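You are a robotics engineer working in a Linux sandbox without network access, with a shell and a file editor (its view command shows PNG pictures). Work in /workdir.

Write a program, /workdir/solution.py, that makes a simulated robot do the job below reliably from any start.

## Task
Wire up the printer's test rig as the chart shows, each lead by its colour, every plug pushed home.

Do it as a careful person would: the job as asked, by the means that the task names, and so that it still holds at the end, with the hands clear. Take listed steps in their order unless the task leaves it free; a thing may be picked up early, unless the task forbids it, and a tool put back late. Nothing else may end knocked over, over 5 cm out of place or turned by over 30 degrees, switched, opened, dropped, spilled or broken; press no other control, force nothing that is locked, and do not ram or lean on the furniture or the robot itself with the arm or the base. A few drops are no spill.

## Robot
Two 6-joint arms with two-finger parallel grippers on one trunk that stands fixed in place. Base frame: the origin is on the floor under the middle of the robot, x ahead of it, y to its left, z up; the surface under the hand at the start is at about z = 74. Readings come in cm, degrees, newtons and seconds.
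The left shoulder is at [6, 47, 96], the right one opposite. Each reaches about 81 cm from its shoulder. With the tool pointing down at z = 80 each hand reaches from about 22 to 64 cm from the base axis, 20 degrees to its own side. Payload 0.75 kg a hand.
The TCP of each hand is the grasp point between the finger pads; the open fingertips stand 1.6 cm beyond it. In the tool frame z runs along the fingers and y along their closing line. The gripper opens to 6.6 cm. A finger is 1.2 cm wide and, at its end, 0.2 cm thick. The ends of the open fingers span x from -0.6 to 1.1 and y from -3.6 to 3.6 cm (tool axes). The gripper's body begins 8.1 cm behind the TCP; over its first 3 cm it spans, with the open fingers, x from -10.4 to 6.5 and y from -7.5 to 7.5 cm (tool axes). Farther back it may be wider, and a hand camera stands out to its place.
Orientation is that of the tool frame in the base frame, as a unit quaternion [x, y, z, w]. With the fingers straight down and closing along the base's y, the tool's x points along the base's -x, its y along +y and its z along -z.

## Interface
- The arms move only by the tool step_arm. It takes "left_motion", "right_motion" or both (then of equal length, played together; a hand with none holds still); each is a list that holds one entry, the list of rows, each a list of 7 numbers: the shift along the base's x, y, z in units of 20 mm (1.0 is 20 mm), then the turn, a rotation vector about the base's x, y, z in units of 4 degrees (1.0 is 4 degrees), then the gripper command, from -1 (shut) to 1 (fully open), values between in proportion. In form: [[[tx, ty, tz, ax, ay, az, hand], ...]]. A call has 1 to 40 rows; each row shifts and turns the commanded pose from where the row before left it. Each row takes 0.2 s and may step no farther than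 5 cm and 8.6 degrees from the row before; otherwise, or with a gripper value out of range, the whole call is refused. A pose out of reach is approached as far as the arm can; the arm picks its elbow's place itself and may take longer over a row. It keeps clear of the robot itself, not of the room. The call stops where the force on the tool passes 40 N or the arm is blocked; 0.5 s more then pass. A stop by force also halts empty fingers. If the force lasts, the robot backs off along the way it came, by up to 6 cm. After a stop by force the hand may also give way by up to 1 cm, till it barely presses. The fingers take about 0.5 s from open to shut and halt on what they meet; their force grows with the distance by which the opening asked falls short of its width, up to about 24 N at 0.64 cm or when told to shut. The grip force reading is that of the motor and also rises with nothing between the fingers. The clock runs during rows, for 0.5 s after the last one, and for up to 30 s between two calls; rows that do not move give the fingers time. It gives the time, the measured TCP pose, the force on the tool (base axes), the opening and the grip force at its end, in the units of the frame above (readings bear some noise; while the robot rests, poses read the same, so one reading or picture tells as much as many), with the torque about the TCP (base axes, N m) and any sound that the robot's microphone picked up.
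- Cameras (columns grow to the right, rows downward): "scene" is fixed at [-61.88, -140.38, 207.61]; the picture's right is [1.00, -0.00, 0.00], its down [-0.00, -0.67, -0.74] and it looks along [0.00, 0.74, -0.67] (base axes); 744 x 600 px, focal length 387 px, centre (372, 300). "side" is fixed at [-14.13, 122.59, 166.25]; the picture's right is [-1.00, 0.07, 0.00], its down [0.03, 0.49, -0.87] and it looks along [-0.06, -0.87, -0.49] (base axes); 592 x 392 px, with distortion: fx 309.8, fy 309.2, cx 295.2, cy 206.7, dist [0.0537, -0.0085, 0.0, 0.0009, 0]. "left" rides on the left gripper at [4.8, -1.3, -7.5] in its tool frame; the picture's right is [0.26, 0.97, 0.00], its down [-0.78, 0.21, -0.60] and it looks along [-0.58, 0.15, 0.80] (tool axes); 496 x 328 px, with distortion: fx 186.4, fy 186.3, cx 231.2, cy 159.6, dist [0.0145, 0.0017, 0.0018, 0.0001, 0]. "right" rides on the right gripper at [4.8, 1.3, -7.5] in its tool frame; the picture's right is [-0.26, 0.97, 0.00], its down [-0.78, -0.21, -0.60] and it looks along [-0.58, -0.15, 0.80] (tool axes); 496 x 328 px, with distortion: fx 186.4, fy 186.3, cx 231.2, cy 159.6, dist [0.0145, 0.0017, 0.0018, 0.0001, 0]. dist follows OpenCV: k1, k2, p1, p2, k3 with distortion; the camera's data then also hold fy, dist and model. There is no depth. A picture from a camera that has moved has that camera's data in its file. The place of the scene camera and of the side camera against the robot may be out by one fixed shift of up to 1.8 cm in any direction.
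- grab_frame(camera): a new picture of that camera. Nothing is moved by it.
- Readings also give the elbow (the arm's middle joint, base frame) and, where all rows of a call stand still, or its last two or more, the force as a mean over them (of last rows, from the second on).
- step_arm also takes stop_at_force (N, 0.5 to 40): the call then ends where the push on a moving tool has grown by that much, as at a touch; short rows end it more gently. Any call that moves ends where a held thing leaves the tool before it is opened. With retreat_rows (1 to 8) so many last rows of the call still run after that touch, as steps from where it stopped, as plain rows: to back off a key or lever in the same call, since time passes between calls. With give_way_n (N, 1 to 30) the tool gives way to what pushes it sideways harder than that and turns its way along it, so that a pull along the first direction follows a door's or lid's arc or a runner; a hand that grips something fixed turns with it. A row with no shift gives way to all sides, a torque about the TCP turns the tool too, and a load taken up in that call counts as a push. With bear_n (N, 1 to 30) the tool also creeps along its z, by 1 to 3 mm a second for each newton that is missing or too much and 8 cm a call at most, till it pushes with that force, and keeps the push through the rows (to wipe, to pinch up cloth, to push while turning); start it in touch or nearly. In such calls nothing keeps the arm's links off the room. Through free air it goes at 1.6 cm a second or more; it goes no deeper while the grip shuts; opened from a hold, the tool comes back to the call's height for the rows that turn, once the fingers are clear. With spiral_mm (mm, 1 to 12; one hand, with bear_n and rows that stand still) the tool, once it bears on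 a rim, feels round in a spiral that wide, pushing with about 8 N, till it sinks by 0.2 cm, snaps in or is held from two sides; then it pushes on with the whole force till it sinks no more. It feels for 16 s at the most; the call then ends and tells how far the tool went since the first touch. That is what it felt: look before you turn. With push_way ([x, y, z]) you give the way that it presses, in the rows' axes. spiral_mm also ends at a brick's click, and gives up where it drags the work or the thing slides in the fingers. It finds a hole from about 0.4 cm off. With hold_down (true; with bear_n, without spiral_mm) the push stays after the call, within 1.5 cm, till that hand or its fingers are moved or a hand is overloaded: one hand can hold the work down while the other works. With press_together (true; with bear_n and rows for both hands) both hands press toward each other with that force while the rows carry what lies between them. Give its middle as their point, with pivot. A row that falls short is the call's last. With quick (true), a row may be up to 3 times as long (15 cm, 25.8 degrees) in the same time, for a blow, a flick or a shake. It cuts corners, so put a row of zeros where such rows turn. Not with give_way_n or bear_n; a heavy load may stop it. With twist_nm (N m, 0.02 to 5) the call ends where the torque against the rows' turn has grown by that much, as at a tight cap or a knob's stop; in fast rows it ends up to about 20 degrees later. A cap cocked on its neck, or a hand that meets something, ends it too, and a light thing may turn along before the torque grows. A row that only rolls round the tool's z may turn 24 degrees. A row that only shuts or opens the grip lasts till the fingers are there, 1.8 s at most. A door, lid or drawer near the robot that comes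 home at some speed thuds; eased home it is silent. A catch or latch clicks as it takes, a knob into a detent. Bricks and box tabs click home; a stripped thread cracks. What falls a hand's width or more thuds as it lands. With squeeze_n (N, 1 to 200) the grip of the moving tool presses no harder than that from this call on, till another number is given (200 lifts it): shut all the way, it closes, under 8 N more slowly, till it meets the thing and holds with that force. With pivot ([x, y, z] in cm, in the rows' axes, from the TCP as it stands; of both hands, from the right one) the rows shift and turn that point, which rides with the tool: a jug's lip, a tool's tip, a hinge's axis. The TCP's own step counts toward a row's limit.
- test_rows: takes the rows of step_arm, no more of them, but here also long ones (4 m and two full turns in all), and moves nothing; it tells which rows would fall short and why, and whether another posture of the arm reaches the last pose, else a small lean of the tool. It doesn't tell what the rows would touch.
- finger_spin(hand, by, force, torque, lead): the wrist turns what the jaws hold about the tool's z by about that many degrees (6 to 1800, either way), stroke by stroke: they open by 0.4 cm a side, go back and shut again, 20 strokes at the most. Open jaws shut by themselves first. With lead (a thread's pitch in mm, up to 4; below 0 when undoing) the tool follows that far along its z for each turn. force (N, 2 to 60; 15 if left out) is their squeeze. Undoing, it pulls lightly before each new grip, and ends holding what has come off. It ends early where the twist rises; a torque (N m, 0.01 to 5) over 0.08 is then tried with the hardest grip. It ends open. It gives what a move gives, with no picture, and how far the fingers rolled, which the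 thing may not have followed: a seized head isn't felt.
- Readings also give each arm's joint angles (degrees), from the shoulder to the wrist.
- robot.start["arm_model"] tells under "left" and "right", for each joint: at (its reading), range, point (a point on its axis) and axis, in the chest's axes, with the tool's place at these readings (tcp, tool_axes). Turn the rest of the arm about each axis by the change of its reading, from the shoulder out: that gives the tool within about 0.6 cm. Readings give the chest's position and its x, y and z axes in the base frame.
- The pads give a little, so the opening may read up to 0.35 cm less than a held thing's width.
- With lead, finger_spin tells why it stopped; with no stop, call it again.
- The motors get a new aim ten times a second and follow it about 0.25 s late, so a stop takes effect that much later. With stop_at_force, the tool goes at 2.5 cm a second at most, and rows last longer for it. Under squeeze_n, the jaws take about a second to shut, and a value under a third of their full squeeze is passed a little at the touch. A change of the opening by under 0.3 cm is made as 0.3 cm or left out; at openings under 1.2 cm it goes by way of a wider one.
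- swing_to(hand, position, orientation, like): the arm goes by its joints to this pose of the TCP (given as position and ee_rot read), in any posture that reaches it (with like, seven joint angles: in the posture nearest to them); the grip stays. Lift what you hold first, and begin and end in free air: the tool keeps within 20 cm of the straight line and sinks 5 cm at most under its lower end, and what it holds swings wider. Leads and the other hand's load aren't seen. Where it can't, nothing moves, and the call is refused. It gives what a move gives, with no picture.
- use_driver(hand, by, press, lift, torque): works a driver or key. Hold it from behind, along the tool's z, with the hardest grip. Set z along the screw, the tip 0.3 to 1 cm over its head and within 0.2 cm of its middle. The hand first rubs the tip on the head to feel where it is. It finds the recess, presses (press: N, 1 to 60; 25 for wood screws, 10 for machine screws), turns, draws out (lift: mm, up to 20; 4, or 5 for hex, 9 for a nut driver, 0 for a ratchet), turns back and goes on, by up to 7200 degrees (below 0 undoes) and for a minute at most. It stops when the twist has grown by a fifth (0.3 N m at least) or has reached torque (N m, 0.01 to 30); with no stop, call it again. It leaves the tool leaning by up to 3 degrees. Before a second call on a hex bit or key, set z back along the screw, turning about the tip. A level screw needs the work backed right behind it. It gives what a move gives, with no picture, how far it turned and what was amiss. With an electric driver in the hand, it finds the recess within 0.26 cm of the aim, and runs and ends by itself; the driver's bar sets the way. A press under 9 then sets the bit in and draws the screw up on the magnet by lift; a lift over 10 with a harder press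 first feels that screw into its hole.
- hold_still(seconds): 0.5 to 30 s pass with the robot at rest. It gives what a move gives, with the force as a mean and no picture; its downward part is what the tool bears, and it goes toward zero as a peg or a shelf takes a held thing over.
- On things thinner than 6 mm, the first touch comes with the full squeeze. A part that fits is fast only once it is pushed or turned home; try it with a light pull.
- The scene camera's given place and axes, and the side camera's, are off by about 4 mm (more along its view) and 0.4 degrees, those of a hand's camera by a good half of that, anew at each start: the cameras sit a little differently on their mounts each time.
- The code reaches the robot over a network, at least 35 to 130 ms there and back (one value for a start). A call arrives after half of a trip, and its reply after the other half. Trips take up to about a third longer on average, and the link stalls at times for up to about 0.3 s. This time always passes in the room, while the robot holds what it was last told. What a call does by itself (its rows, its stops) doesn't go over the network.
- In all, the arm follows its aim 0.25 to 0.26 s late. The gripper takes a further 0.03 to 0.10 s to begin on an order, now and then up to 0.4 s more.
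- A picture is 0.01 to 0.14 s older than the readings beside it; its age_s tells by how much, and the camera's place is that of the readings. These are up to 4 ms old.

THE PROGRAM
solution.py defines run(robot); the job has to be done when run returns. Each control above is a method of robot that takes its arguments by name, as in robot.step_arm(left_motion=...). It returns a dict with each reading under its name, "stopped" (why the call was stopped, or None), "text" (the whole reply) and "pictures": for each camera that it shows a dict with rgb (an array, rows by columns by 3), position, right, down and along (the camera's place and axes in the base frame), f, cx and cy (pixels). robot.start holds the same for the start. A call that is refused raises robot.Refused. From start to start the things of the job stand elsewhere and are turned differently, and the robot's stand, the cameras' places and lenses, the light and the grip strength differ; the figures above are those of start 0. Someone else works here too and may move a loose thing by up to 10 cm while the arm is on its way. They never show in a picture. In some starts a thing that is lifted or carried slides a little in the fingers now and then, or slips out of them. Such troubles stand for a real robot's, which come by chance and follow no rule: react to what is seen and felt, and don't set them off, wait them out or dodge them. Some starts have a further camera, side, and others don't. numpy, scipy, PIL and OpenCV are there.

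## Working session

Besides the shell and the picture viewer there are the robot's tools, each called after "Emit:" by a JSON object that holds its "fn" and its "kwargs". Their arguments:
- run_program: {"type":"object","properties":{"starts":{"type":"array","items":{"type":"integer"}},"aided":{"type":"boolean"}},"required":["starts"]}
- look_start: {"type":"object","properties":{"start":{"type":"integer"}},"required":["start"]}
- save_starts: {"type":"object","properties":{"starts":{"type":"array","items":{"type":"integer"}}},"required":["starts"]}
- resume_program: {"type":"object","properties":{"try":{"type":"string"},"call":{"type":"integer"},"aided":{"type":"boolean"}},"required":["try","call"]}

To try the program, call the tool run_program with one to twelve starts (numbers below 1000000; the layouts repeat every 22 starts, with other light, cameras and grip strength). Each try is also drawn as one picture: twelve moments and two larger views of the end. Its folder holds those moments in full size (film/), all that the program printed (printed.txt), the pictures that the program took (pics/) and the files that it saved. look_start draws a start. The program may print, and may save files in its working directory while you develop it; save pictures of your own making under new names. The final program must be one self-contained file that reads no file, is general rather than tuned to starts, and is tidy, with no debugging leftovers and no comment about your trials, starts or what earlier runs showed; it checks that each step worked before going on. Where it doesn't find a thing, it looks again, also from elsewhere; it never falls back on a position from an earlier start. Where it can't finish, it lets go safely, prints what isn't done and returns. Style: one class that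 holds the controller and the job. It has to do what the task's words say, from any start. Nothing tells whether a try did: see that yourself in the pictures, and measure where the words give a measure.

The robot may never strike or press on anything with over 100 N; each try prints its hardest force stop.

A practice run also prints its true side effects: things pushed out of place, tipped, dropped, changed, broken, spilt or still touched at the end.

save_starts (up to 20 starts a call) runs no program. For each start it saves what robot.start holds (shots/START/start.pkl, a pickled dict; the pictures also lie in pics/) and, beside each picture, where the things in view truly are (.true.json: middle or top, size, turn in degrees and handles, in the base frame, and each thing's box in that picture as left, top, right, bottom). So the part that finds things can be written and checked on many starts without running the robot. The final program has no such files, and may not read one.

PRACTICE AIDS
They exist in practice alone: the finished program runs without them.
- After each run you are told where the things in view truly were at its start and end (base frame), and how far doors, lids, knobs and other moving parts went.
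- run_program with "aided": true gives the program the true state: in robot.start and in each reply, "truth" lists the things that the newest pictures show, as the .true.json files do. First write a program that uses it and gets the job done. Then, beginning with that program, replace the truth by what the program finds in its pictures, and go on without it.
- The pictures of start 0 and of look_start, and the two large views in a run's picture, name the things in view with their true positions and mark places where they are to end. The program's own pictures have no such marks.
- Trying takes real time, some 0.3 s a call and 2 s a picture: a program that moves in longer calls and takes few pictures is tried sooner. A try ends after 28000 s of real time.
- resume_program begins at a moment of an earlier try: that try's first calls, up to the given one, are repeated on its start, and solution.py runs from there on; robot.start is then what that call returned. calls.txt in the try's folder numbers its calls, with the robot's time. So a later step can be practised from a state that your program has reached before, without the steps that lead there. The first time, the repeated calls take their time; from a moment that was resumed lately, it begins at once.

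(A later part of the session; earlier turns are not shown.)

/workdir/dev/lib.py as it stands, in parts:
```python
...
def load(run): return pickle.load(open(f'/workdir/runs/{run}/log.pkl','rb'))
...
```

```bash
cd /workdir; cat src/b_geo.py src/c_rig.py src/d_plug.py src/e_trace.py
```

```text
# ---------------------------------------------------------------- poses and arm kinematics

def pose(position, rotation=np.eye(3)):
    result = np.eye(4)
    result[:3, :3], result[:3, 3] = rotation, position
    return result


def turn(axes, *angles):
    return Rotation.from_euler(axes, angles if len(angles) > 1 else angles[0]).as_matrix()


def moved(start, twist):
    """The pose shifted by twist[:3] and turned about its own origin by twist[3:]."""
    twist = np.r_[twist, 0.0, 0.0, 0.0]
    return pose(start[:3, 3] + twist[:3], cv2.Rodrigues(twist[3:6])[0] @ start[:3, :3])


def twist_to(goal, start):
    spin = Rotation.from_matrix(goal[:3, :3] @ start[:3, :3].T).as_rotvec()
    return np.r_[goal[:3, 3] - start[:3, 3], spin]


def inverse(frame):
    return pose(-frame[:3, 3] @ frame[:3, :3], frame[:3, :3].T)


def apply(frame, points):
    return np.asarray(points, float) @ frame[:3, :3].T + frame[:3, 3]


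def hand_pose(position, pitch, yaw=0.0):
    """Fingers down, then tipped forward by pitch, closing across the direction yaw."""
    return pose(position, turn('ZY', yaw, np.pi - pitch))


def forward(model, angles):
    """Tool pose in the chest's frame and its Jacobian."""
    frame, points, axes = np.eye(4), [], []
    for joint, angle in zip(JOINTS, angles):
        point, axis = np.array(model['point'][joint]), np.array(model['axis'][joint])
        points.append(apply(frame, point))
        axes.append(frame[:3, :3] @ axis)
        spin = cv2.Rodrigues(axis * (angle - model['at'][joint] * DEG))[0]
        frame = frame @ pose(point - spin @ point, spin)
    frame = frame @ pose(model['tcp'], np.transpose(model['tool_axes']))
    return frame, np.c_[np.cross(axes, frame[:3, 3] - points), axes].T


def solve_joints(kinematics, goal, angles):
    """Joint angles for a tool pose, found from the given ones, and whether they reach it."""
    for _ in range(25):
        tool, jacobian = kinematics(angles)[:2]
        step = np.linalg.lstsq(jacobian, twist_to(goal, tool), rcond=None)[0]
        size = np.abs(step).max()
        if size < 1e-3:
            return angles + step, True
        angles = angles + step * min(1.0, 0.3 / size)
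    return angles, False


# ---------------------------------------------------------------- cameras and edge fitting

def project(picture, points):
    """Pixels of points that are given in the camera's frame."""
    depth = np.maximum(points[..., 2], 0.3)
    x, y = points[..., 0] / depth, points[..., 1] / depth
    k1, k2, p1, p2, k3 = picture.get('dist', np.zeros(5))
    r = np.minimum(x * x + y * y, 4.0)
    gain = 1 + r * (k1 + r * (k2 + r * k3))
    u = x * gain + 2 * p1 * x * y + p2 * (r + 2 * x * x)
    v = y * gain + 2 * p2 * x * y + p1 * (r + 2 * y * y)
    return np.stack([picture['f'] * u + picture['cx'],
                     picture.get('fy', picture['f']) * v + picture['cy']], -1)


def sample(image, pixels, outside=None):
    pixels = pixels.astype(np.float32)
    border = cv2.BORDER_REPLICATE if outside is None else cv2.BORDER_CONSTANT
    return cv2.remap(image, pixels[..., 0], pixels[..., 1], cv2.INTER_LINEAR,
                     borderMode=border, borderValue=outside or 0)


def fingers(gap, count=len(FINGER)):
    return [(np.array(part) + (0, gap / 2, 0)) * (1, side, 1)
            for side in (1, -1) for part in FINGER[:count]]


def cover(picture, to_camera, parts, grow=0):
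    """Mask of the pixels that convex parts cover."""
    mask = np.zeros(picture['rgb'].shape[:2], np.uint8)
    for part in parts:
        pixels = np.rint(project(picture, apply(to_camera, part))).astype(np.int32)
        cv2.fillConvexPoly(mask, cv2.convexHull(pixels), 1)
    return cv2.dilate(mask, cv2.getStructuringElement(cv2.MORPH_ELLIPSE, (2 * grow + 1,) * 2))


def in_sight(hidden, pixels):
    size = np.array(hidden.shape[::-1])
    column, row = np.clip(np.rint(pixels), 0, size - 1).astype(int).T
    return ((pixels > 4) & (pixels < size - 5)).all(-1) & (hidden[row, column].T == 0)


def outline(picture, to_camera, parts, step=2.0):
    """Points on the silhouette of convex parts, their pixels and the outward normals there."""
    rings = []
    for part in parts:
        pixels = project(picture, apply(to_camera, part))
        order = cv2.convexHull(pixels.astype(np.float32), returnPoints=False)[:, 0]
        order = np.r_[order, order[0]]
        along = np.diff(pixels[order], axis=0)
        length = np.hypot(*along.T) + 1e-9
        rings.append((part[order], pixels[order[:-1]], along[:, ::-1] * (1, -1) / length[:, None],
                      np.r_[0, np.cumsum(length)]))
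    found = []
    for ring in rings:
        corners, _, normals, arc = ring
        at = np.arange(step / 2, arc[-1], step)
        points = np.stack([np.interp(at, arc, column) for column in corners.T], 1)
        pixels = project(picture, apply(to_camera, points))
        keep = np.ones(len(at), bool)
        for other in rings:
            if other is not ring:
                keep &= ((pixels[:, None] - other[1]) * other[2]).sum(2).max(1) > 1.0
        found.append((points[keep], pixels[keep], normals[np.searchsorted(arc, at) - 1][keep]))
    return [np.concatenate(column) for column in zip(*found)]


def nearest_steps(image, pixels, normals, reach):
    """How far along each normal the image steps up, and how clear that step is (0 to 1)."""
    places = np.arange(-reach - 1.5, reach + 1.6, 0.5)
    values = sample(image, pixels[:, None] + normals[:, None] * places[:, None])
    rise = values[:, 4:] - values[:, :-4]
    share = (rise / (values[:, 4:] + values[:, :-4] + 20))[:, 1:-1]
    places = places[3:-3]
    peak = (rise[:, 1:-1] >= rise[:, 2:]) & (rise[:, 1:-1] > rise[:, :-2])
    score = peak * share * np.exp(-0.5 * (places / reach) ** 2)
    best, rows = score.argmax(1), np.arange(len(pixels))
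    before, middle, after = (rise[rows, best + k] for k in range(3))
    fine = 0.25 * (after - before) / np.maximum(2 * middle - before - after, 1e-3)
    return places[best] + np.clip(fine, -0.3, 0.3), np.clip((score.max(1) - 0.02) / 0.08, 0, 1)


def slopes(picture, place, twist, points):
    """Change of the points' pixels with each of the twist's six parts."""
    pixels = project(picture, apply(place(twist), points))
    return np.stack([project(picture, apply(place(twist + step), points)) - pixels
                     for step in np.eye(6) * 1e-3], -1) * 1e3


def fit_edges(picture, image, place, edges, spread, reaches, twist=np.zeros(6)):
    """Fit a model's edges to the steps of an image.

    place(twist) is the model's pose in the camera's frame, spread the twist's covariance and
    edges(pose) gives points, pixels, normals toward the bright side and weights. A seventh
    unknown takes up the glare that shifts all edges toward their dark side.
    """
    prior = np.zeros((7, 7))
    prior[:6, :6], prior[6, 6] = np.linalg.inv(spread), 0.3 ** -2
    state = np.r_[twist, 0.0]
    for reach in reaches:
        points, pixels, normals, weights = edges(place(state[:6]))
        if len(points) < 8:
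            return SimpleNamespace(twist=twist, share=0.0, count=0)
        found, clear = nearest_steps(image, pixels + normals * state[6], normals, reach)
        jacobian = np.einsum('nk,nkj->nj', normals, slopes(picture, place, state[:6], points))
        jacobian = np.c_[jacobian, np.ones(len(points))]
        step = np.zeros(7)
        for _ in range(6):
            trust = 4 * weights * clear / (1 + ((found - jacobian @ step) * 4 / reach) ** 2)
            seen = jacobian.T @ (jacobian * trust[:, None])
            step = np.linalg.solve(seen + prior, jacobian.T @ (trust * found) - prior @ state)
        state = state + step
    good = (np.abs(found - jacobian @ step) < 0.8) & (clear > 0.25)
    return SimpleNamespace(twist=state[:6], spread=np.linalg.inv(seen + prior)[:6, :6],
                           share=np.average(good, weights=weights), count=good.sum())


# ---------------------------------------------------------------- the rig in a picture

def rig_edge_table():
    """Rows of point, direction, bright side, weight, and from which side and how far it shows."""
    rows = []

    def line(start, end, count, bright, weight, side=0, margin=0):
        start, span = np.array(start, float), np.subtract(end, start)
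        for part in (np.arange(count) + 0.5) / count:
            rows.append([*(start + span * part), *span, *bright, weight, side, margin])

    line((0.03, -33, 0), (0.03, 33, 0), 66, (0, 0, -1), 0.5)
    for side in (1, -1):
        line((0, side * PLANK_END, 0.2), (0, side * PLANK_END, 1), 2, (0, side, 0), 0.7, -side)
    for y, width, top, depth in BOXES:
        for z, weight in ((PLANK_TOP, 1.0), (top, 0.4)):
            line((0, y - width / 2 + 0.3, z), (0, y + width / 2 - 0.3, z), round(width * 1.3),
                 (0, 0, 1), weight)
        for side in (1, -1):
            edge = y + side * width / 2
            line((0, edge, 1.4), (0, edge, 3.4), 4, (0, -side, 0), 1.0, -side)
            line((0.3, edge, PLANK_TOP), (depth, edge, PLANK_TOP), 4, (0, 0, 1), 0.7, side, 2)
    for y, shape in SOCKETS.values():
        middle, half = np.array([-0.07, y, SOCKET_HEIGHT]), np.r_[0, HOLES[shape]] / 2
        for angle in np.arange(0, 360, 45 if shape == 'round' else 90) * DEG:
            out = np.array([0, np.cos(angle), np.sin(angle)])
            along = np.cross((1, 0, 0), out) * half * 0.75
            line(middle + out * half - along, middle + out * half + along,
                 1 if shape == 'round' else 3, out, 1.0)
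    return np.array(rows)


RIG_EDGES = rig_edge_table()
RIG_BLOCKS = np.array([[(0.05, y - width / 2 + 0.05, 0), (7, y + width / 2 - 0.05, top - 0.05)]
                       for y, width, top, _ in BOXES])


def rig_edges(view, to_camera):
    """The rig's edges that the camera can see."""
    picture, eye = view.picture, inverse(to_camera)[:3, 3]
    table = RIG_EDGES[RIG_EDGES[:, 10] * (eye[1] - RIG_EDGES[:, 1]) >= RIG_EDGES[:, 11]]
    local = apply(to_camera, table[:, :3])
    cuts = (RIG_BLOCKS - table[:, None, None, :3]) / (eye - table[:, :3] + 1e-9)[:, None, None]
    behind = (np.maximum(cuts.min(2).max(2), 0) < cuts.max(2).min(2)).any(1)
    table = table[(local[:, 2] > 2) & (np.linalg.norm(local, axis=1) < 48) & ~behind
                  & in_sight(view.hidden, project(picture, local))]
    pixels, along, bright = (project(picture, apply(to_camera, table[:, :3] + 0.01 * step))
                             for step in (0, table[:, 3:6], table[:, 6:9]))
    normals = (along - pixels)[:, ::-1] * (1, -1)
    normals *= (np.sign((normals * (bright - pixels)).sum(1)) / np.hypot(*normals.T))[:, None]
    return table[:, :3], pixels, normals, table[:, 9]


def rig_guesses(view, place, spread):
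    """Twists under which the rig's edges roughly meet the picture's."""
    reach, pad = 24, 26
    rise = np.stack(np.gradient(cv2.GaussianBlur(np.log(view.grey + 15), (0, 0), 1.5))[::-1], -1)
    rise *= ((view.hidden == 0) / (np.linalg.norm(rise, axis=2) + 0.03))[..., None]
    rise = np.pad(rise, ((pad, pad), (pad, pad), (0, 0))).astype(np.float32)
    windows = np.lib.stride_tricks.sliding_window_view(rise, (2 * reach + 1,) * 2, (0, 1))
    trials = []
    for twist in np.random.default_rng(0).multivariate_normal(np.zeros(6), spread, 400):
        points, pixels, normals, weights = rig_edges(view, place(twist))
        if len(points) >= 30:
            column, row = np.rint(pixels + pad - reach).astype(int).T
            score = np.tensordot((normals * weights[:, None]).astype(np.float32),
                                 windows[row, column, :, ::2, ::2], 2)
            shift = np.array(np.unravel_index(score.argmax(), score.shape))[::-1] * 2 - reach
            trials.append((score.max(), twist, points, pixels + shift))
    yield np.zeros(6)
    for _, twist, points, goal in sorted(trials, key=lambda trial: -trial[0])[:8]:
        for _ in range(3):
            jacobian = slopes(view.picture, place, twist, points).reshape(-1, 6)
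            miss = (goal - project(view.picture, apply(place(twist), points))).ravel()
            twist = np.linalg.solve(jacobian.T @ jacobian + 50 * np.linalg.inv(spread),
                                    jacobian.T @ (miss + jacobian @ twist))
        yield twist


def fit_mount(view, camera):
    """The twist from a camera's given pose in the tool frame to the one that the fingers show."""
    def edges(to_camera):
        found = outline(view.picture, to_camera, fingers(OPEN, 1))
        near_tip = found[0][:, 2] > -2.2
        return *(column[near_tip] for column in found), np.ones(near_tip.sum())

    spread = np.r_[np.full(3, 0.25), np.full(3, 0.3 * DEG)]
    fits = [fit_edges(view.picture, view.grey, lambda twist: inverse(moved(camera, twist)), edges,
                      np.diag(spread ** 2), (9, 6, 4, 3, 2, 2), np.array([x, y, z, 0, 0, 0]))
            for x, y, z in product((0, -0.3, 0.3), (0, -0.3, 0.3), (-0.2, 0.2))]
    return max(fits, key=lambda fit: fit.share - 0.005 * np.sum((fit.twist / spread) ** 2))


# ---------------------------------------------------------------- plugs in a picture

def block(start, end, width, height, bevel=0.0):
    corners = np.array(list(product((-1, 1), repeat=3)))
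    half = np.array([end - start, width, height]) / 2
    return np.vstack([corners * (half - bevel * cut) for cut in 1 - np.eye(3)]) + (
        (start + end) / 2, 0, 0)


def rod(*rings):
    return np.array([(x, radius * np.cos(angle), radius * np.sin(angle))
                     for x, radius in rings for angle in np.arange(0, 360, 30) * DEG])


BODY = block(-1.19, 1.19, 1.58, 1.2, 0.14)
SLEEVE, STUB = rod((-1.2, 0.41), (-2.2, 0.27)), rod((-2.2, 0.25), (-3.4, 0.25))
TIPS = {'round': rod((1.2, 0.275), (2.2, 0.275)), 'flat': block(1.2, 2.1, 1.2, 0.45),
        'tall': block(1.2, 2.5, 1.2, 0.8)}
TIP = {colour: TIPS[SOCKETS[ends[0]][1]] for colour, ends in CHART.items()}
LEAD_LENGTH = 39.0  # from the middle of one plug to the middle of the other

# How far a plug may be from a guess at its pose, by where it is.
LYING = np.diag(np.r_[0.3, 0.3, 0.05, 2 * DEG, 2 * DEG, 8 * DEG] ** 2)
RESTING = np.diag(np.r_[0.4, 0.4, 0.1, 4 * DEG, 4 * DEG, 8 * DEG] ** 2)
TILTED = np.diag(np.r_[0.4, 0.4, 0.25, 15 * DEG, 15 * DEG, 10 * DEG] ** 2)
HELD = np.diag(np.r_[0.12, 0.06, 0.1, 2 * DEG, 3 * DEG, 2 * DEG] ** 2)
SLIPPED = np.diag(np.r_[0.5, 0.06, 0.4, 2 * DEG, 12 * DEG, 2 * DEG] ** 2)
SEATED = np.diag(np.r_[0.3, 0.1, 0.05, DEG, 2 * DEG, 3 * DEG] ** 2)

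CELL, STENCIL = 0.125, 34  # the bench map's cell size, and a plug stencil's radius in cells
MAP = np.dstack(np.meshgrid(np.arange(BENCH_EDGE, 0.1, CELL), np.arange(-50, 50, CELL), 0, indexing='ij'))
HANGING = np.clip(4.0 + 0.2 * MAP[..., 0], 0.3, SOCKET_HEIGHT)  # height of a plugged-in lead
TINTS = {'blue': (1, 0, -1, 160), 'green': (0.75, -1.5, 0.75, 160), 'red': (-1, 1, 0, 160),
         'yellow': (0, -1, 1, 160), 'black': (0.45, 0.35, 0.2, 0)}


def contrast(view, colour):
    """An image in which things of this colour are dark."""
    return np.maximum(cv2.transform(view.rgb, np.float32([TINTS[colour]])), 0)


def fit_plug(view, colour, guess, spread, reaches=(5, 4, 3, 2, 2)):
    """Fit a plug's outline. The guess and the twist's spread are in the rig frame."""
    def edges(to_camera):
        points, pixels, normals = outline(view.picture, to_camera, [BODY, SLEEVE, STUB])
        keep = (points[:, 0] > -2.15) & in_sight(view.hidden, pixels)
        return points[keep], pixels[keep], normals[keep], np.full(keep.sum(), 0.6)

    fit = fit_edges(view.picture, contrast(view, colour),
                    lambda twist: view.to_camera @ moved(guess, twist), edges, spread, reaches)
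    fit.pose = moved(guess, fit.twist)
    return fit


def fit_either(view, colour, guess, narrow, wide):
    """Fit a plug close to a guess, unless it fits clearly better farther from it."""
    close = fit_plug(view, colour, guess, narrow, (6, 5, 4, 3, 2, 2))
    if close.share > 0.9:
        return close
    far = fit_plug(view, colour, guess, wide, (9, 7, 5, 4, 3, 2, 2))
    return far if far.share > close.share + 0.12 and far.count > close.count else close


def from_above(view, image, height, outside=0):
    """An image of the view laid onto the map of the bench at a height."""
    local = apply(view.to_camera, MAP + np.multiply.outer(height, (0, 0, 1))).astype(np.float32)
    pixels = project(view.picture, local)
    pixels[(local[..., 2] < 3) | (np.linalg.norm(local, axis=2) > 2.1 * view.eye[2])] = -9
    return sample(image, pixels, outside)


def colour_maps(view, hanging=()):
    """For each colour a map of the bench: 1 where it shows, -1 where not, 0 where hidden."""
    seen = (view.hidden == 0).astype(np.float32)
    red, green, blue = np.log(view.rgb + 8).transpose(2, 0, 1)
    features = np.dstack([red - green, green - blue, green])
    bench = from_above(view, np.dstack([features, seen]), 0)[::4, ::4]
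    features -= np.median(bench[bench[..., 3] > 0.9, :3], 0)
    warm, lemon, light = features.transpose(2, 0, 1)
    margins = {
        'blue': np.minimum(-warm - lemon - 0.62, -lemon - 0.35),
        'green': np.minimum(-warm - 0.27, lemon + 0.2),
        'red': np.minimum(warm - 0.16 + 0.2 * np.minimum(light, 0), warm - lemon),
        'yellow': lemon - np.abs(warm) * 0.6 - 0.2 + 0.2 * np.minimum(light, 0)}
    neutral = 0.27 - np.abs(warm + 0.14) - np.abs(lemon + 0.22)
    coloured = cv2.dilate(np.max(list(margins.values()), 0), np.ones((9, 9)))
    thin_line = cv2.morphologyEx(light, cv2.MORPH_BLACKHAT, np.ones((5, 5))) - 0.17
    sheen = np.minimum((lemon - light + 0.14) / 2, neutral - 0.08)
    margins['black'] = np.maximum(np.minimum((lemon - light - 0.22) / 2, neutral),
                                  np.minimum(np.maximum(thin_line, sheen), -coloured))
    maps = {}
    for colour, margin in margins.items():
        height = HANGING if colour in hanging else 0.6
        maps[colour] = from_above(view, np.clip(margin * 16, -1, 1) * seen, height)
        if colour == 'black':  # it cannot be told from the dark plank behind it
            maps[colour][MAP[..., 0] > height * view.eye[0] / view.eye[2] - 0.25] = 0
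    return maps


def foreign(maps, colour):
    """A map of all the other leads, without the thin fringes of shadows."""
    others = np.max([shows for other, shows in maps.items() if other != colour], 0)
    return cv2.morphologyEx(others, cv2.MORPH_OPEN, cv2.getStructuringElement(cv2.MORPH_CROSS, (3, 3)))


def stencil(eye, plug):
    """Weights that match a plug's shadow on the map, as cast from the eye."""
    weights = np.zeros((2 * STENCIL + 1,) * 2, np.float32)
    for part, weight in ((STUB, 1.5), (SLEEVE, 2.0), (BODY, 1.0)):
        points = apply(plug, part)
        shadow = eye + (points - eye) * ((0.6 - eye[2]) / (points[:, 2:] - eye[2]))
        cells = np.rint((shadow - plug[:3, 3])[:, 1::-1] / CELL + STENCIL).astype(np.int32)
        cv2.fillConvexPoly(weights, cv2.convexHull(cells), weight)
    inside = (weights > 0).astype(np.uint8)
    ring = cv2.dilate(inside, cv2.getStructuringElement(cv2.MORPH_ELLIPSE, (7, 7))) - inside
    return (weights / weights.sum() - ring / ring.sum()).astype(np.float32) / 2


def find_plugs(view, colour, maps):
    """The plugs of a colour that lie in a view, with a score from 0 to 1 for each."""
    disc = cv2.getStructuringElement(cv2.MORPH_ELLIPSE, (9, 9))
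    bridged = np.maximum(cv2.morphologyEx(maps[colour], cv2.MORPH_CLOSE, disc), 0)
    shows = np.where(cv2.dilate(foreign(maps, colour), None) > 0, bridged, maps[colour])
    thick = cv2.blur(shows, (9, 9)) > 0.7
    padded = np.pad(shows, STENCIL + 4)
    yaws, found = np.arange(-180, 180, 10) * DEG, []
    for column, row, width, height, _ in cv2.connectedComponentsWithStats(np.uint8(thick))[2][1:]:
        if max(width, height) * CELL > 7:
            continue
        middle = MAP[row + height // 2, column + width // 2]
        window = padded[row:, column:][:height + 2 * STENCIL + 8, :width + 2 * STENCIL + 8]
        scores = np.array([cv2.matchTemplate(window, stencil(view.eye, lying(middle, yaw)),
                                             cv2.TM_CCORR) for yaw in yaws])
        while scores.max() > 0.38:
            index, down, across = np.unravel_index(scores.argmax(), scores.shape)
            place = MAP[row, column, :2] + np.array([down - 4, across - 4]) * CELL
            fit = fit_plug(view, colour, lying(place, yaws[index]), LYING)
            found.append(SimpleNamespace(colour=colour, pose=fit.pose,
                                         score=(scores.max() + fit.share) / 2))
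            scores[:, max(down - 10, 0):down + 11, max(across - 10, 0):across + 11] = 0
    return found


# ---------------------------------------------------------------- leads that lie across each other

def hairpin(left, right):
    """The frame of a loose lead: between its plugs, and pointing as they do."""
    return lying((left + right)[:2, 3] / 2, heading(left + right))


def trace(shows, left, right):
    """Points about 0.5 cm apart along a loose lead, drawn to where a map shows its cable."""
    angles = np.linspace(0, np.pi, 17)
    bend = np.c_[-16.8 - 2.5 * np.sin(angles), 2.5 * np.cos(angles), 0 * angles]
    bend = apply(hairpin(left, right), bend)
    path = np.r_[np.linspace(left[:3, 3], bend[0], 34), bend[1:-1],
                 np.linspace(bend[-1], right[:3, 3], 34)][:, :2]
    for reach, smoothing in ((2.2, 3.0), (0.7, 1.5)):
        path[2:-2] = cv2.blur(path, (1, 5))[2:-2]
        normals = np.gradient(path, axis=0)[:, ::-1] * (1, -1)
        normals /= np.hypot(*normals.T)[:, None]
        offsets = np.arange(-reach, reach + 0.01, 0.05)
        grid = path[:, None] + normals[:, None] * offsets[:, None]
        score = cv2.GaussianBlur(np.maximum(on_map(shows, grid), 0), (0, 0), 4, sigmaY=smoothing)
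        path = grid[np.arange(len(path)), (score - 0.02 * offsets ** 2).argmax(1)]
    return path


def meetings(first, second):
    """The indices along two paths at which they cross."""
    first, second = first @ (1, 1j), second @ (1, 1j)
    along, across, gap = np.diff(first)[:, None], np.diff(second), second[:-1] - first[:-1, None]
    shares = [(gap.conj() * way).imag / ((along.conj() * across).imag + 1e-9)
              for way in (across, along)]
    return np.argwhere((np.floor(shares) == 0).all(0))


def interruption(photo, path, index):
    """How much a cable's colour at a point differs from that before and after it."""
    tints = on_map(photo, cv2.resize(path[max(index - 4, 0):index + 6], (2, 40))[None])[0]
    return np.min([np.linalg.norm(tints[12:28] - side.mean(0), axis=1)
                   for side in (tints[:8], tints[-8:])], 0).max()


def underpasses(photo, paths):
    """For each crossing of two leads: the lower one, the upper one and the index on the lower."""
    return [(lower, upper, i) for lower, upper in permutations(paths, 2)
            for i, k in meetings(paths[lower], paths[upper])
            if interruption(photo, paths[lower], i) > 1.5 * interruption(photo, paths[upper], k) + 0.2]


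def destination(colour):
    return np.mean([SOCKETS[socket][0] for socket in CHART[colour]])


def parting(first, second):
    """How far apart two leads are to end; what ties them together does harm if that is far."""
    return abs(destination(first) - destination(second))
```

```bash
cd /workdir; cat dev/spy.py; cat dev/mk.sh dev/sum.sh dev/job.sh dev/ed.py; diff src_024/g_job.py src/g_job.py | grep '^<' | head -120
```

```text
import pickle as _pickle, sys as _sys, time as _time
np.set_printoptions(precision=2, suppress=True, linewidth=200)
_U = np.r_[1, 1, 1, DEG, DEG, DEG]
_fit_plug = fit_plug
def fit_plug(view, colour, guess, *a, **k):
    f = _fit_plug(view, colour, guess, *a, **k); who = _sys._getframe(1).f_code.co_name
    if who != '<genexpr>': view.rec['plugs'].append((colour, f.pose, f.share, who, guess))
    if who in ('pick_up', 'fit_either', 'find_proud_plug'): print(f"       fit {colour} {f.share:.2f} {f.count} tw {f.twist/_U} at {_p(f.pose)}")
    return f
_under = underpasses
def underpasses(*a):
    r = _under(*a); print('P X', *[f'{u[:3]}/{l[:3]}{i // 2}' for l, u, i in r]); return r
ROUNDS = 42
def _p(F): return f"{F[:3,3]} ypr {Rotation.from_matrix(F[:3,:3]).as_euler('ZYX',degrees=True).round(1)}"
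def _s(F): return f"({F[0,3]:.0f},{F[1,3]:.0f},{heading(F)/DEG:.0f})"
class Spy(Wiring):
    def __init__(s, robot):
        s.log = []; s.moves = []; s.calls = 0; s.truth = robot.start.get('truth'); s.job = None
        class R:
            def __getattr__(_, k):
                f = getattr(robot, k)
                if k in ('start', 'Refused'): return f
                def g(**kw):
                    r = f(**kw); s.calls += 1; s.truth = r.get('truth') or s.truth; return r
                return g
        super().__init__(R())
    def look(s, hand, *a, **k):
        v = super().look(hand, *a, **k); f = v.fit; tag = _sys._getframe(1).f_code.co_name
        v.rec = dict(tag=tag, cam=hand, pic={k: v.picture[k] for k in v.picture.keys()}, tool=v.tool, camera=s.arms[hand].camera.copy(), gap=v.gap, fit=vars(f), truth=s.truth, error=s.error.copy(), plugs=[], held=s.arms[hand].held, call=s.calls, seated=set(s.seated))
        s.log.append(v.rec)
        if tag != 'survey' or not v.fixed: print(f"     [{len(s.log)-1}] {tag} {hand[0]} rig {f.share:.2f} {f.count} {f.twist/_U}")
        return v
    def play(s, motions, **k):
        super().play(motions, **k); fr = _sys._getframe(1); force = fr.f_locals.get('force'); who = fr.f_back.f_back.f_code.co_name if fr.f_code.co_name == 'move' else 'gap'
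        for h in motions:
            a = s.arms[h]; q = s.joints(h); s.moves.append(dict(h=h, who=who, force=force, q=q, c=solve_joints(partial(forward, a.model), inverse(s.chest) @ a.aim, q)[0], J=forward(a.model, q)[1], W=np.r_[s.reading[h + '_wrist_force'], s.reading[h + '_moment']], call=s.calls, rows=len(motions[h]), t=s.reading['t'], held=a.held is not None))
        x = [l for l in s.reading['text'].split('\n') if not l.startswith(('left_', 'right_', 'right j', 'left j', 'chest', 't:', 'stops so'))]
        if x: print('      !!', [l[:230] for l in x])
    def move(s, paths, speed=3.0, force=None):
        try: super().move(paths, speed, force)
        finally:
            who = _sys._getframe(1).f_code.co_name
            for h, p in paths.items():
                if len(paths) > 1: break
                e = twist_to(s.tool(h), p[-1]) / _U; H = s.arms[h].held; x = ''
                if H is not None and s.job and who in ('plug_in', 'push_home', 'slide'):
                    x = f"tip {apply(s.tool(h) @ H, (TIP[s.job.colour][:,0].max(), 0, 0)) - (0, SOCKETS[s.job.socket][0], SOCKET_HEIGHT)}"
                if who == 'slide' and force > 2 and not s.heard: s.F = force; s.heard = s.reading.get('heard')
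                print(f"         {who} F{force} err {e[:3]} {e[3:].round(1)} f {s.reading[h+'_wrist_force']} g {s.reading[h+'_finger_gap']} {x}")
    def set_gap(s, hand, gap):
        g = super().set_gap(hand, gap); print('       gap', gap, g); return g
    def push_home(s, *a):
        s.heard = None; s.F = 0; r = super().push_home(*a); print(f"P {'IN' if r else 'miss'}{s.F}{'' if s.heard or not r else '(silent)'}"); return r
    def survey(s, *a, **k):
        was = set(s.seated); super().survey(*a, **k)
        if was - s.seated: print('P UNSEATED', was - s.seated)
        print(f"S [{len(s.log)-1}] call {s.calls} t {s.reading['t']:.0f}", ' '.join(f"{p.colour[:3]}{_s(p.pose)}{p.score*100:.0f}" for p in sorted(s.plugs, key=lambda p: -p.pose[1, 3])))
        if len(s.plugs) + len(s.seated) < 10: print('P lost', 10 - len(s.plugs) - len(s.seated))
    def take_step(s, plug, avoid):
        s.job = plug; print(f"J {plug.colour[:3]}{_s(plug.pose)}>{plug.socket.replace(' ','')}{'' if avoid is None else ' aside'}"); return super().take_step(plug, avoid)
    def pick_up(s, plug, grip):
        h = s.hindrance(plug.colour, plug.pose); print(f"P {grip.hand[0]}{grip.pitch/DEG:.0f}" + (f" len{grip.length}" if grip.length else '') + (f" skew{grip.skew}" if grip.skew else '') + (f" h{h:.2f}" if h > .05 else ''))
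        w = super().pick_up(plug, grip)
        if not 1.42 < w < 1.55: print(f"P w{w}")
        return w
    def choose_bend(s, paths, colours, chance):
        g = super().choose_bend(paths, colours, chance); print('P HOIST', g.colour, g.hand[0], _s(g.tool), 'lane', _s(g.down[-1] @ inverse(g.tool) @ hairpin(*s.loose_ends(g.colour)))); return g
    def roll_over(s, *a): print('P ROLL'); return super().roll_over(*a)
    def lay_down(s, hand, spot, height):
        print(f"L {'lay' if height > 3 else 'drag'}{_s(spot)}"); return super().lay_down(hand, spot, height)
    def save(s):
        _pickle.dump(s.moves, open('moves.pkl', 'wb'))
        _pickle.dump(s.log, open('log.pkl', 'wb')); _pickle.dump({k: v for k, v in s.robot.start.items() if k != 'pictures'}, open('start.pkl', 'wb'))
#!/bin/bash
cd /workdir && cat src/[a-y]_*.py dev/spy.py dev/$1.py > solution.py && python3 -m py_compile solution.py
#!/bin/bash
for r in "$@"; do for d in /workdir/runs/$r; do echo -n "== $(basename $d): "; grep -E "^(J|L|P |Setb|END|Not|Stop|Trace|[A-Za-z]*Error)|^S \[|!!.*(limit|thud|left the)" $d/printed.txt | sed -E 's/^S \[([0-9]+)\].*/|\1/; s/^[JLP] //; s/.*limit at ([0-9]+) N.*/STOP\1/; s/.*!!.*thud.*/THUD/; s/.*!!.*left the tool.*/LEFT/; s/Setback: (the )?/✗ /; s/ \(stopped in.*//' | tr '\n' ' '; echo; done; done
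#!/bin/bash
# job.sh run idx : print the log of the job after survey idx
awk -v n="[$2]" '/^S \[/{on=($2==n)} on' /workdir/runs/$1/printed.txt | sed 's/  */ /g; s/FNone //' | cut -c1-170
def edit(p,*pairs):
    p='/workdir/'+p; s=open(p).read()
    for a,b in pairs:
        if isinstance(a,tuple):
            i=s.index(a[0]); j=s.index(a[1],i) if a[1] else len(s); s=s[:i]+b+s[j:]
        else:
            assert s.count(a)==1,(a,s.count(a)); s=s.replace(a,b)
    open(p,'w').write(s)
<         """Look over the bench: where the loose plugs and cables lie, and which sockets are full."""
<                 self.move({hand: [self.station(hand, x, y, z, pitch)] for hand, y in zip(SIDES, pair)})
<         for width in (np.inf, 20, 13, 6.5):
<         found = [plug for plug in found if plug.score > (0.45 if abs(plug.pose[1, 3]) < 35 else 0.68)]
<         riders = {colour: {upper for lower, upper, _ in self.underpasses
<                            if lower == colour and parting(lower, upper) > 15} for colour in CHART}
<             _, buried, twist = outcome(socket, loose >= set(CHART[plugs[socket].colour]))
<             rest = loose - {socket}
<             waiting = sum(len(rest & set(ends)) == 1 for colour, ends in CHART.items()
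<                           if colour != plugs[socket].colour)
<             towed = sum(bool(rest & set(CHART[upper])) for upper in riders[plugs[socket].colour])
<             return twist + 0.7 * waiting + 3 * towed + sum(min(buried[name], 1.2) for name in rest) + 0.9 * min(
<                 (cost(name, rest) for name in rest), default=0)
<             return (cost(plug.socket, frozenset(plugs)) + min(3 * self.hindrance(plug.colour, plug.pose), 1.0)
<                     + 0.7 * self.failures[plug.socket] + 0.1 * list(CHART).index(plug.colour)
<                     + 3 * len(set(self.free_sockets(plug.colour)) - set(plugs))
<                     + 4 * max(0.7 - plug.score, 0) - np.interp(plug.pose[0, 3], (-7, -3), (0, 0.5))
<                     - 0.6 * (plug.colour == self.last_colour) - 9 * in_socket(plug))
<             pinned = any(map(self.free_sockets, riders[plugs[name].colour]))
<             return burial(cable_path(other.pose, self.other_end(other, self.plugs))[:15], plug.pose)
<     def choose_grip(self, plug, ways, hands=SIDES):
<         """The best way to take hold of a plug; after failures, other ways get their turn."""
<                          + [apply(other.pose, PLUG_CLOUD) for other in self.plugs if other is not plug])
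<         loops = np.dstack([MAP[..., :2], HANGING])[loops & (MAP[..., 0] < -3)][::5]
<             for hand, (rank, pitch), skew in product(hands, enumerate((*PITCHES, *STEEP)), (0, 0.3, -0.3)):
<                 grip = SimpleNamespace(
<                     hand=hand, pitch=pitch, skew=skew, length=length, gap=gap,
<                     tool=grip_pose(place, pitch, skew), free=free, direct=free and (hand, pitch) in ways)
<                 cost = (0.05 * rank + 4 * abs(skew) + 0.15 * length + 5 * hindrance - 2 * grip.direct
<                         + 5 * max(0.1 - clearance(grip.tool, grip.gap, soft), 0)
<                         + 2 * max(-clearance(grip.tool, grip.gap, loops), 0)
<                         - 0.02 * ways.get((hand, pitch), 0)
<                 if clearance(grip.tool, grip.gap, hard) > 0.2:
<                     options.append((cost, grip))
<             way = max(apart(spot, plug.pose), apart(spot @ to_tool, grip.tool))
<             cost = (25 * clutter(others, spot, (-2.5, 2.5), (-2.2, 2.2))
<                     + 3 * clutter(self.maps[plug.colour], spot, (-2.5, 2.5), (-2, 2))
<                     + (0.06 if grip.free else 0.6) * way + 0.25 * max(17 - np.hypot(*leg), 0)
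<                     + crossing(plug, y, partner) / 2 + 0.3 * max(apart(spot, partner) - 28, 0)
<                     + sum(3 * np.exp(-(apart(spot, old) / 3) ** 2) for old in self.spots[plug.socket]))
<             cost += sum(burial(path, rival) / 2 + 3 * (apart(spot, rival) < 4) for rival in rivals)
<             if apart(spot, plug.pose) > least and abs(y) < 34.5 and apart(spot, partner) > 3.5:
<                 options.append((cost, spot))
<             covered = clutter(foreign(self.maps, plug.colour), plug.pose, (1.2, 3.0), (-1, 1)) > 0.05
<             self.lead(hand, [plug.pose @ pose((-2.2 if covered else -0.7, 0, 0.3))])
<         tools = [frame @ inverse(self.arms[hand].held) for frame in poses]
<         arm = self.arms[hand]
<                 self.move({hand: [moved(aim, (-gap, 0, 0)) @ inverse(arm.held)]}, 1.0)
<         self.move({hand: [moved(goal, shift) @ inverse(self.arms[hand].held)
<                           for shift in ((0, 0, 0), *wiggle)]}, 0.5, newtons)
<                 self.move({hand: [moved(mouth, (-2.4, 0, 0)) @ inverse(self.arms[hand].held)]}, 1.0, 0.0)
<         self.move({hand: [moved(spot, (0, 0, 0.1)) @ inverse(self.arms[hand].held)]}, 1.0)
<             tools = [spot @ pose((-1, 3 * away, z), turn('X', -side * angle)) @ inverse(self.arms[hand].held)
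<                      for z, angle in ((2.0, 0), (2.0, roll), (1.6, roll))]
<         """The best strips of bench for a whole lead and their costs: clear, and near its sockets."""
<         """The lead to lift out, a grip near its middle that is far from what lies on it, and a lane."""
<                 cost = (0.1 * abs(offset) + 10 * clutter(others, place, (-0.9, 0.9), (-1.3, 1.3))
<                         + 0.05 * abs(heading(place)) - 2 * hooks[colour] + chance * self.random.random())
<                     options.append((cost, SimpleNamespace(colour=colour, hand=hand, tool=grip_pose(place, 0))))
<             for cost, lane in lanes[grip.colour] if self.leeway(grip.hand, grip.tool, *grip.up) > 1 else ():
<                 print(f'Setback: {trouble}.')
<         """Plug one plug in, or else lay it where it is free and within the right hand's reach."""
<                 self.note(plug, trouble)
<         """Look closely at each plug in its socket, and return the first that stands out of it."""
<             plug.pose = fit_plug(view, plug.colour, plug.pose, SEATED).pose
<             if HOME - plug.pose[0, 3] > 0.12 + 0.05 * min(self.pushes[plug.socket], 2):
<     def note(self, plug, trouble):
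<         self.failures[plug.socket] += 1
<         self.survey()
<         if self.tries(plug.socket) > 6 + 4 * self.rescues[plug.socket] and (
<                 blocker := self.choose_blocker(plug)):
<                 break
<                 self.note(plug, trouble)
<         else:
<             self.survey()
```

```bash
cd /workdir/dev; cat > t_proud.py <<'EOF'
import pickle,glob,numpy as np
for d in sorted(glob.glob('/workdir/runs/02[0-9]_*')):
    try: log=pickle.load(open(d+'/log.pkl','rb'))
    except Exception as e: continue
    out=[]
    for r in log:
        for c,p,share,who,g in r['plugs']:
            if who=='find_proud_plug': out.append(f'{c[:3]}{p[1,3]:.0f}:{share:.2f}/{p[0,3]+1.25:+.2f}')
    if out: print(d.split('/')[-1],' '.join(out))
EOF
python3 t_proud.py; cd ..; awk 'length>100{print FILENAME":"FNR": "$0}' src/*.py; python3 -m pyflakes --version; python3 -m pycodestyle --version
```

```text
021_start12 yel-30:1.00/+0.04 red-23:1.00/+0.04 gre-16:1.00/+0.06 yel-9:1.00/+0.05 red-5:1.00/+0.05 gre-2:1.00/+0.05 blu5:1.00/+0.03 bla8:0.90/+0.06 blu18:1.00/+0.05 bla28:0.97/+0.03
024_start45 yel-30:1.00/+0.05 red-23:1.00/+0.05 gre-16:1.00/+0.05 yel-9:1.00/+0.04 red-5:1.00/+0.05 gre-2:1.00/+0.03 blu5:1.00/+0.06 bla9:0.95/+0.06 blu18:1.00/+0.04 bla28:0.97/+0.05
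024_start46 yel-30:1.00/+0.05 red-23:1.00/+0.04 gre-16:1.00/+0.05 yel-9:0.98/+0.03 red-5:1.00/+0.03 gre-2:1.00/+0.03 blu5:1.00/+0.05 bla9:0.93/+0.03 blu18:1.00/+0.05 bla28:1.00/+0.04
024_start48 yel-30:1.00/+0.04 red-23:1.00/+0.01 gre-16:1.00/+0.04 yel-9:1.00/+0.01 red-5:1.00/+0.03 gre-2:0.98/+0.04 blu5:1.00/+0.04 bla8:0.94/+0.04 blu18:0.98/+0.05 bla28:1.00/+0.07
024_start51 yel-30:0.95/+0.03 red-23:0.97/+0.02 gre-16:0.98/+0.02 yel-8:1.00/+0.02 red-5:1.00/+0.04 gre-2:1.00/+0.03 blu5:1.00/+0.04 bla9:0.90/+0.05 blu18:1.00/+0.04 bla28:1.00/+0.05
024_start53 yel-30:0.98/+0.02 red-23:1.00/+0.01 gre-16:1.00/+0.01 yel-9:0.92/-0.02 red-5:1.00/-0.02 gre-2:0.98/-0.04 blu5:1.00/+0.02 bla9:0.87/+0.03 blu18:1.00/+0.03 bla28:0.87/+0.04
024_start54 yel-30:1.00/+0.03 red-23:1.00/+0.04 gre-16:1.00/+0.03 yel-9:1.00/+0.03 red-5:1.00/+0.04 gre-2:1.00/+0.04 blu5:1.00/-0.07 bla9:0.87/+0.05 blu18:1.00/+0.04 bla28:0.89/+0.05
024_start55 yel-30:1.00/+0.02 red-23:1.00/+0.02 gre-16:1.00/+0.03 yel-9:0.98/-0.00 red-5:1.00/-0.06 gre-2:1.00/+0.03 blu5:1.00/+0.04 bla9:0.90/+0.03 blu18:1.00/+0.04 bla28:0.97/+0.05
024_start58 yel-30:1.00/+0.00 red-23:0.98/-0.01 gre-16:0.93/+0.00 yel-8:1.00/+0.04 red-5:1.00/+0.03 gre-2:1.00/+0.03 blu5:1.00/+0.03 bla9:0.89/+0.05 blu18:1.00/+0.03 bla28:0.86/+0.04
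024_start66 yel-30:1.00/+0.03 red-23:1.00/+0.04 gre-16:1.00/+0.05 yel-9:1.00/+0.02 red-5:1.00/+0.03 gre-2:1.00/+0.02 blu5:1.00/+0.03 bla9:0.89/+0.04 blu18:1.00/+0.04 bla28:0.94/+0.05
024_start78 yel-30:1.00/+0.03 red-23:1.00/+0.05 gre-16:1.00/+0.04 yel-9:1.00/+0.04 red-5:0.98/+0.04 gre-2:1.00/+0.03 blu5:1.00/+0.04 bla9:0.88/+0.04 blu18:1.00/+0.04 bla28:0.88/+0.05
024_start79 yel-30:1.00/+0.06 red-23:1.00/+0.04 gre-16:1.00/+0.03 yel-9:0.95/+0.05 red-5:1.00/+0.02 gre-2:0.86/+0.01 blu5:1.00/+0.04 bla9:0.90/+0.04 blu18:1.00/+0.04 bla28:1.00/+0.04
024_start81 yel-30:1.00/+0.04 red-23:1.00/+0.00 gre-16:0.98/+0.02 yel-9:1.00/+0.01 red-5:0.96/-0.01 gre-2:0.97/+0.02 blu5:0.97/+0.02 bla8:0.86/+0.06 blu18:1.00/+0.05 bla28:0.88/+0.06
src/d_plug.py:33: MAP = np.dstack(np.meshgrid(np.arange(BENCH_EDGE, 0.1, CELL), np.arange(-50, 50, CELL), 0, indexing='ij'))
src/d_plug.py:105:     return cv2.morphologyEx(others, cv2.MORPH_OPEN, cv2.getStructuringElement(cv2.MORPH_CROSS, (3, 3)))
src/e_plan.py:56:     tool = upright(place) @ moved(tool, (-0.1, 0, -0.48) - np.r_[tips.mean(0)[:2], tips[:, 2].min()])
src/e_plan.py:113:     return clutter(shows, lying(start, np.arctan2(way[1], way[0])), (0, np.hypot(*way) + 1), (-1, 1))
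src/e_plan.py:121:         rays = {bend: place @ pose((0, 0, 0), turn('Z', bend)) for bend in np.arange(-0.5, 0.51, 0.1)}
src/e_trace.py:48:             if interruption(photo, paths[lower], i) > 1.5 * interruption(photo, paths[upper], k) + 0.2]
src/f_cls.py:69:                 spare = min(spare, 10 * (apply(tool, (0, 0, -9.5))[0] - 1.9 * abs(tool[0, 1]) - TRUNK))
src/f_cls.py:134:                 arm.aim = moved(arm.aim, 0.7 * forward(arm.model, now)[1] @ (now + arm.slack - wanted))
src/g_job.py:187:             gap = 2.0 if length else 2.4 if clutter(others, place, (-1.5, 1.5), (-2.2, 2.2)) else 2.8
python3.13: No module named pyflakes
python3.13: No module named pycodestyle
```

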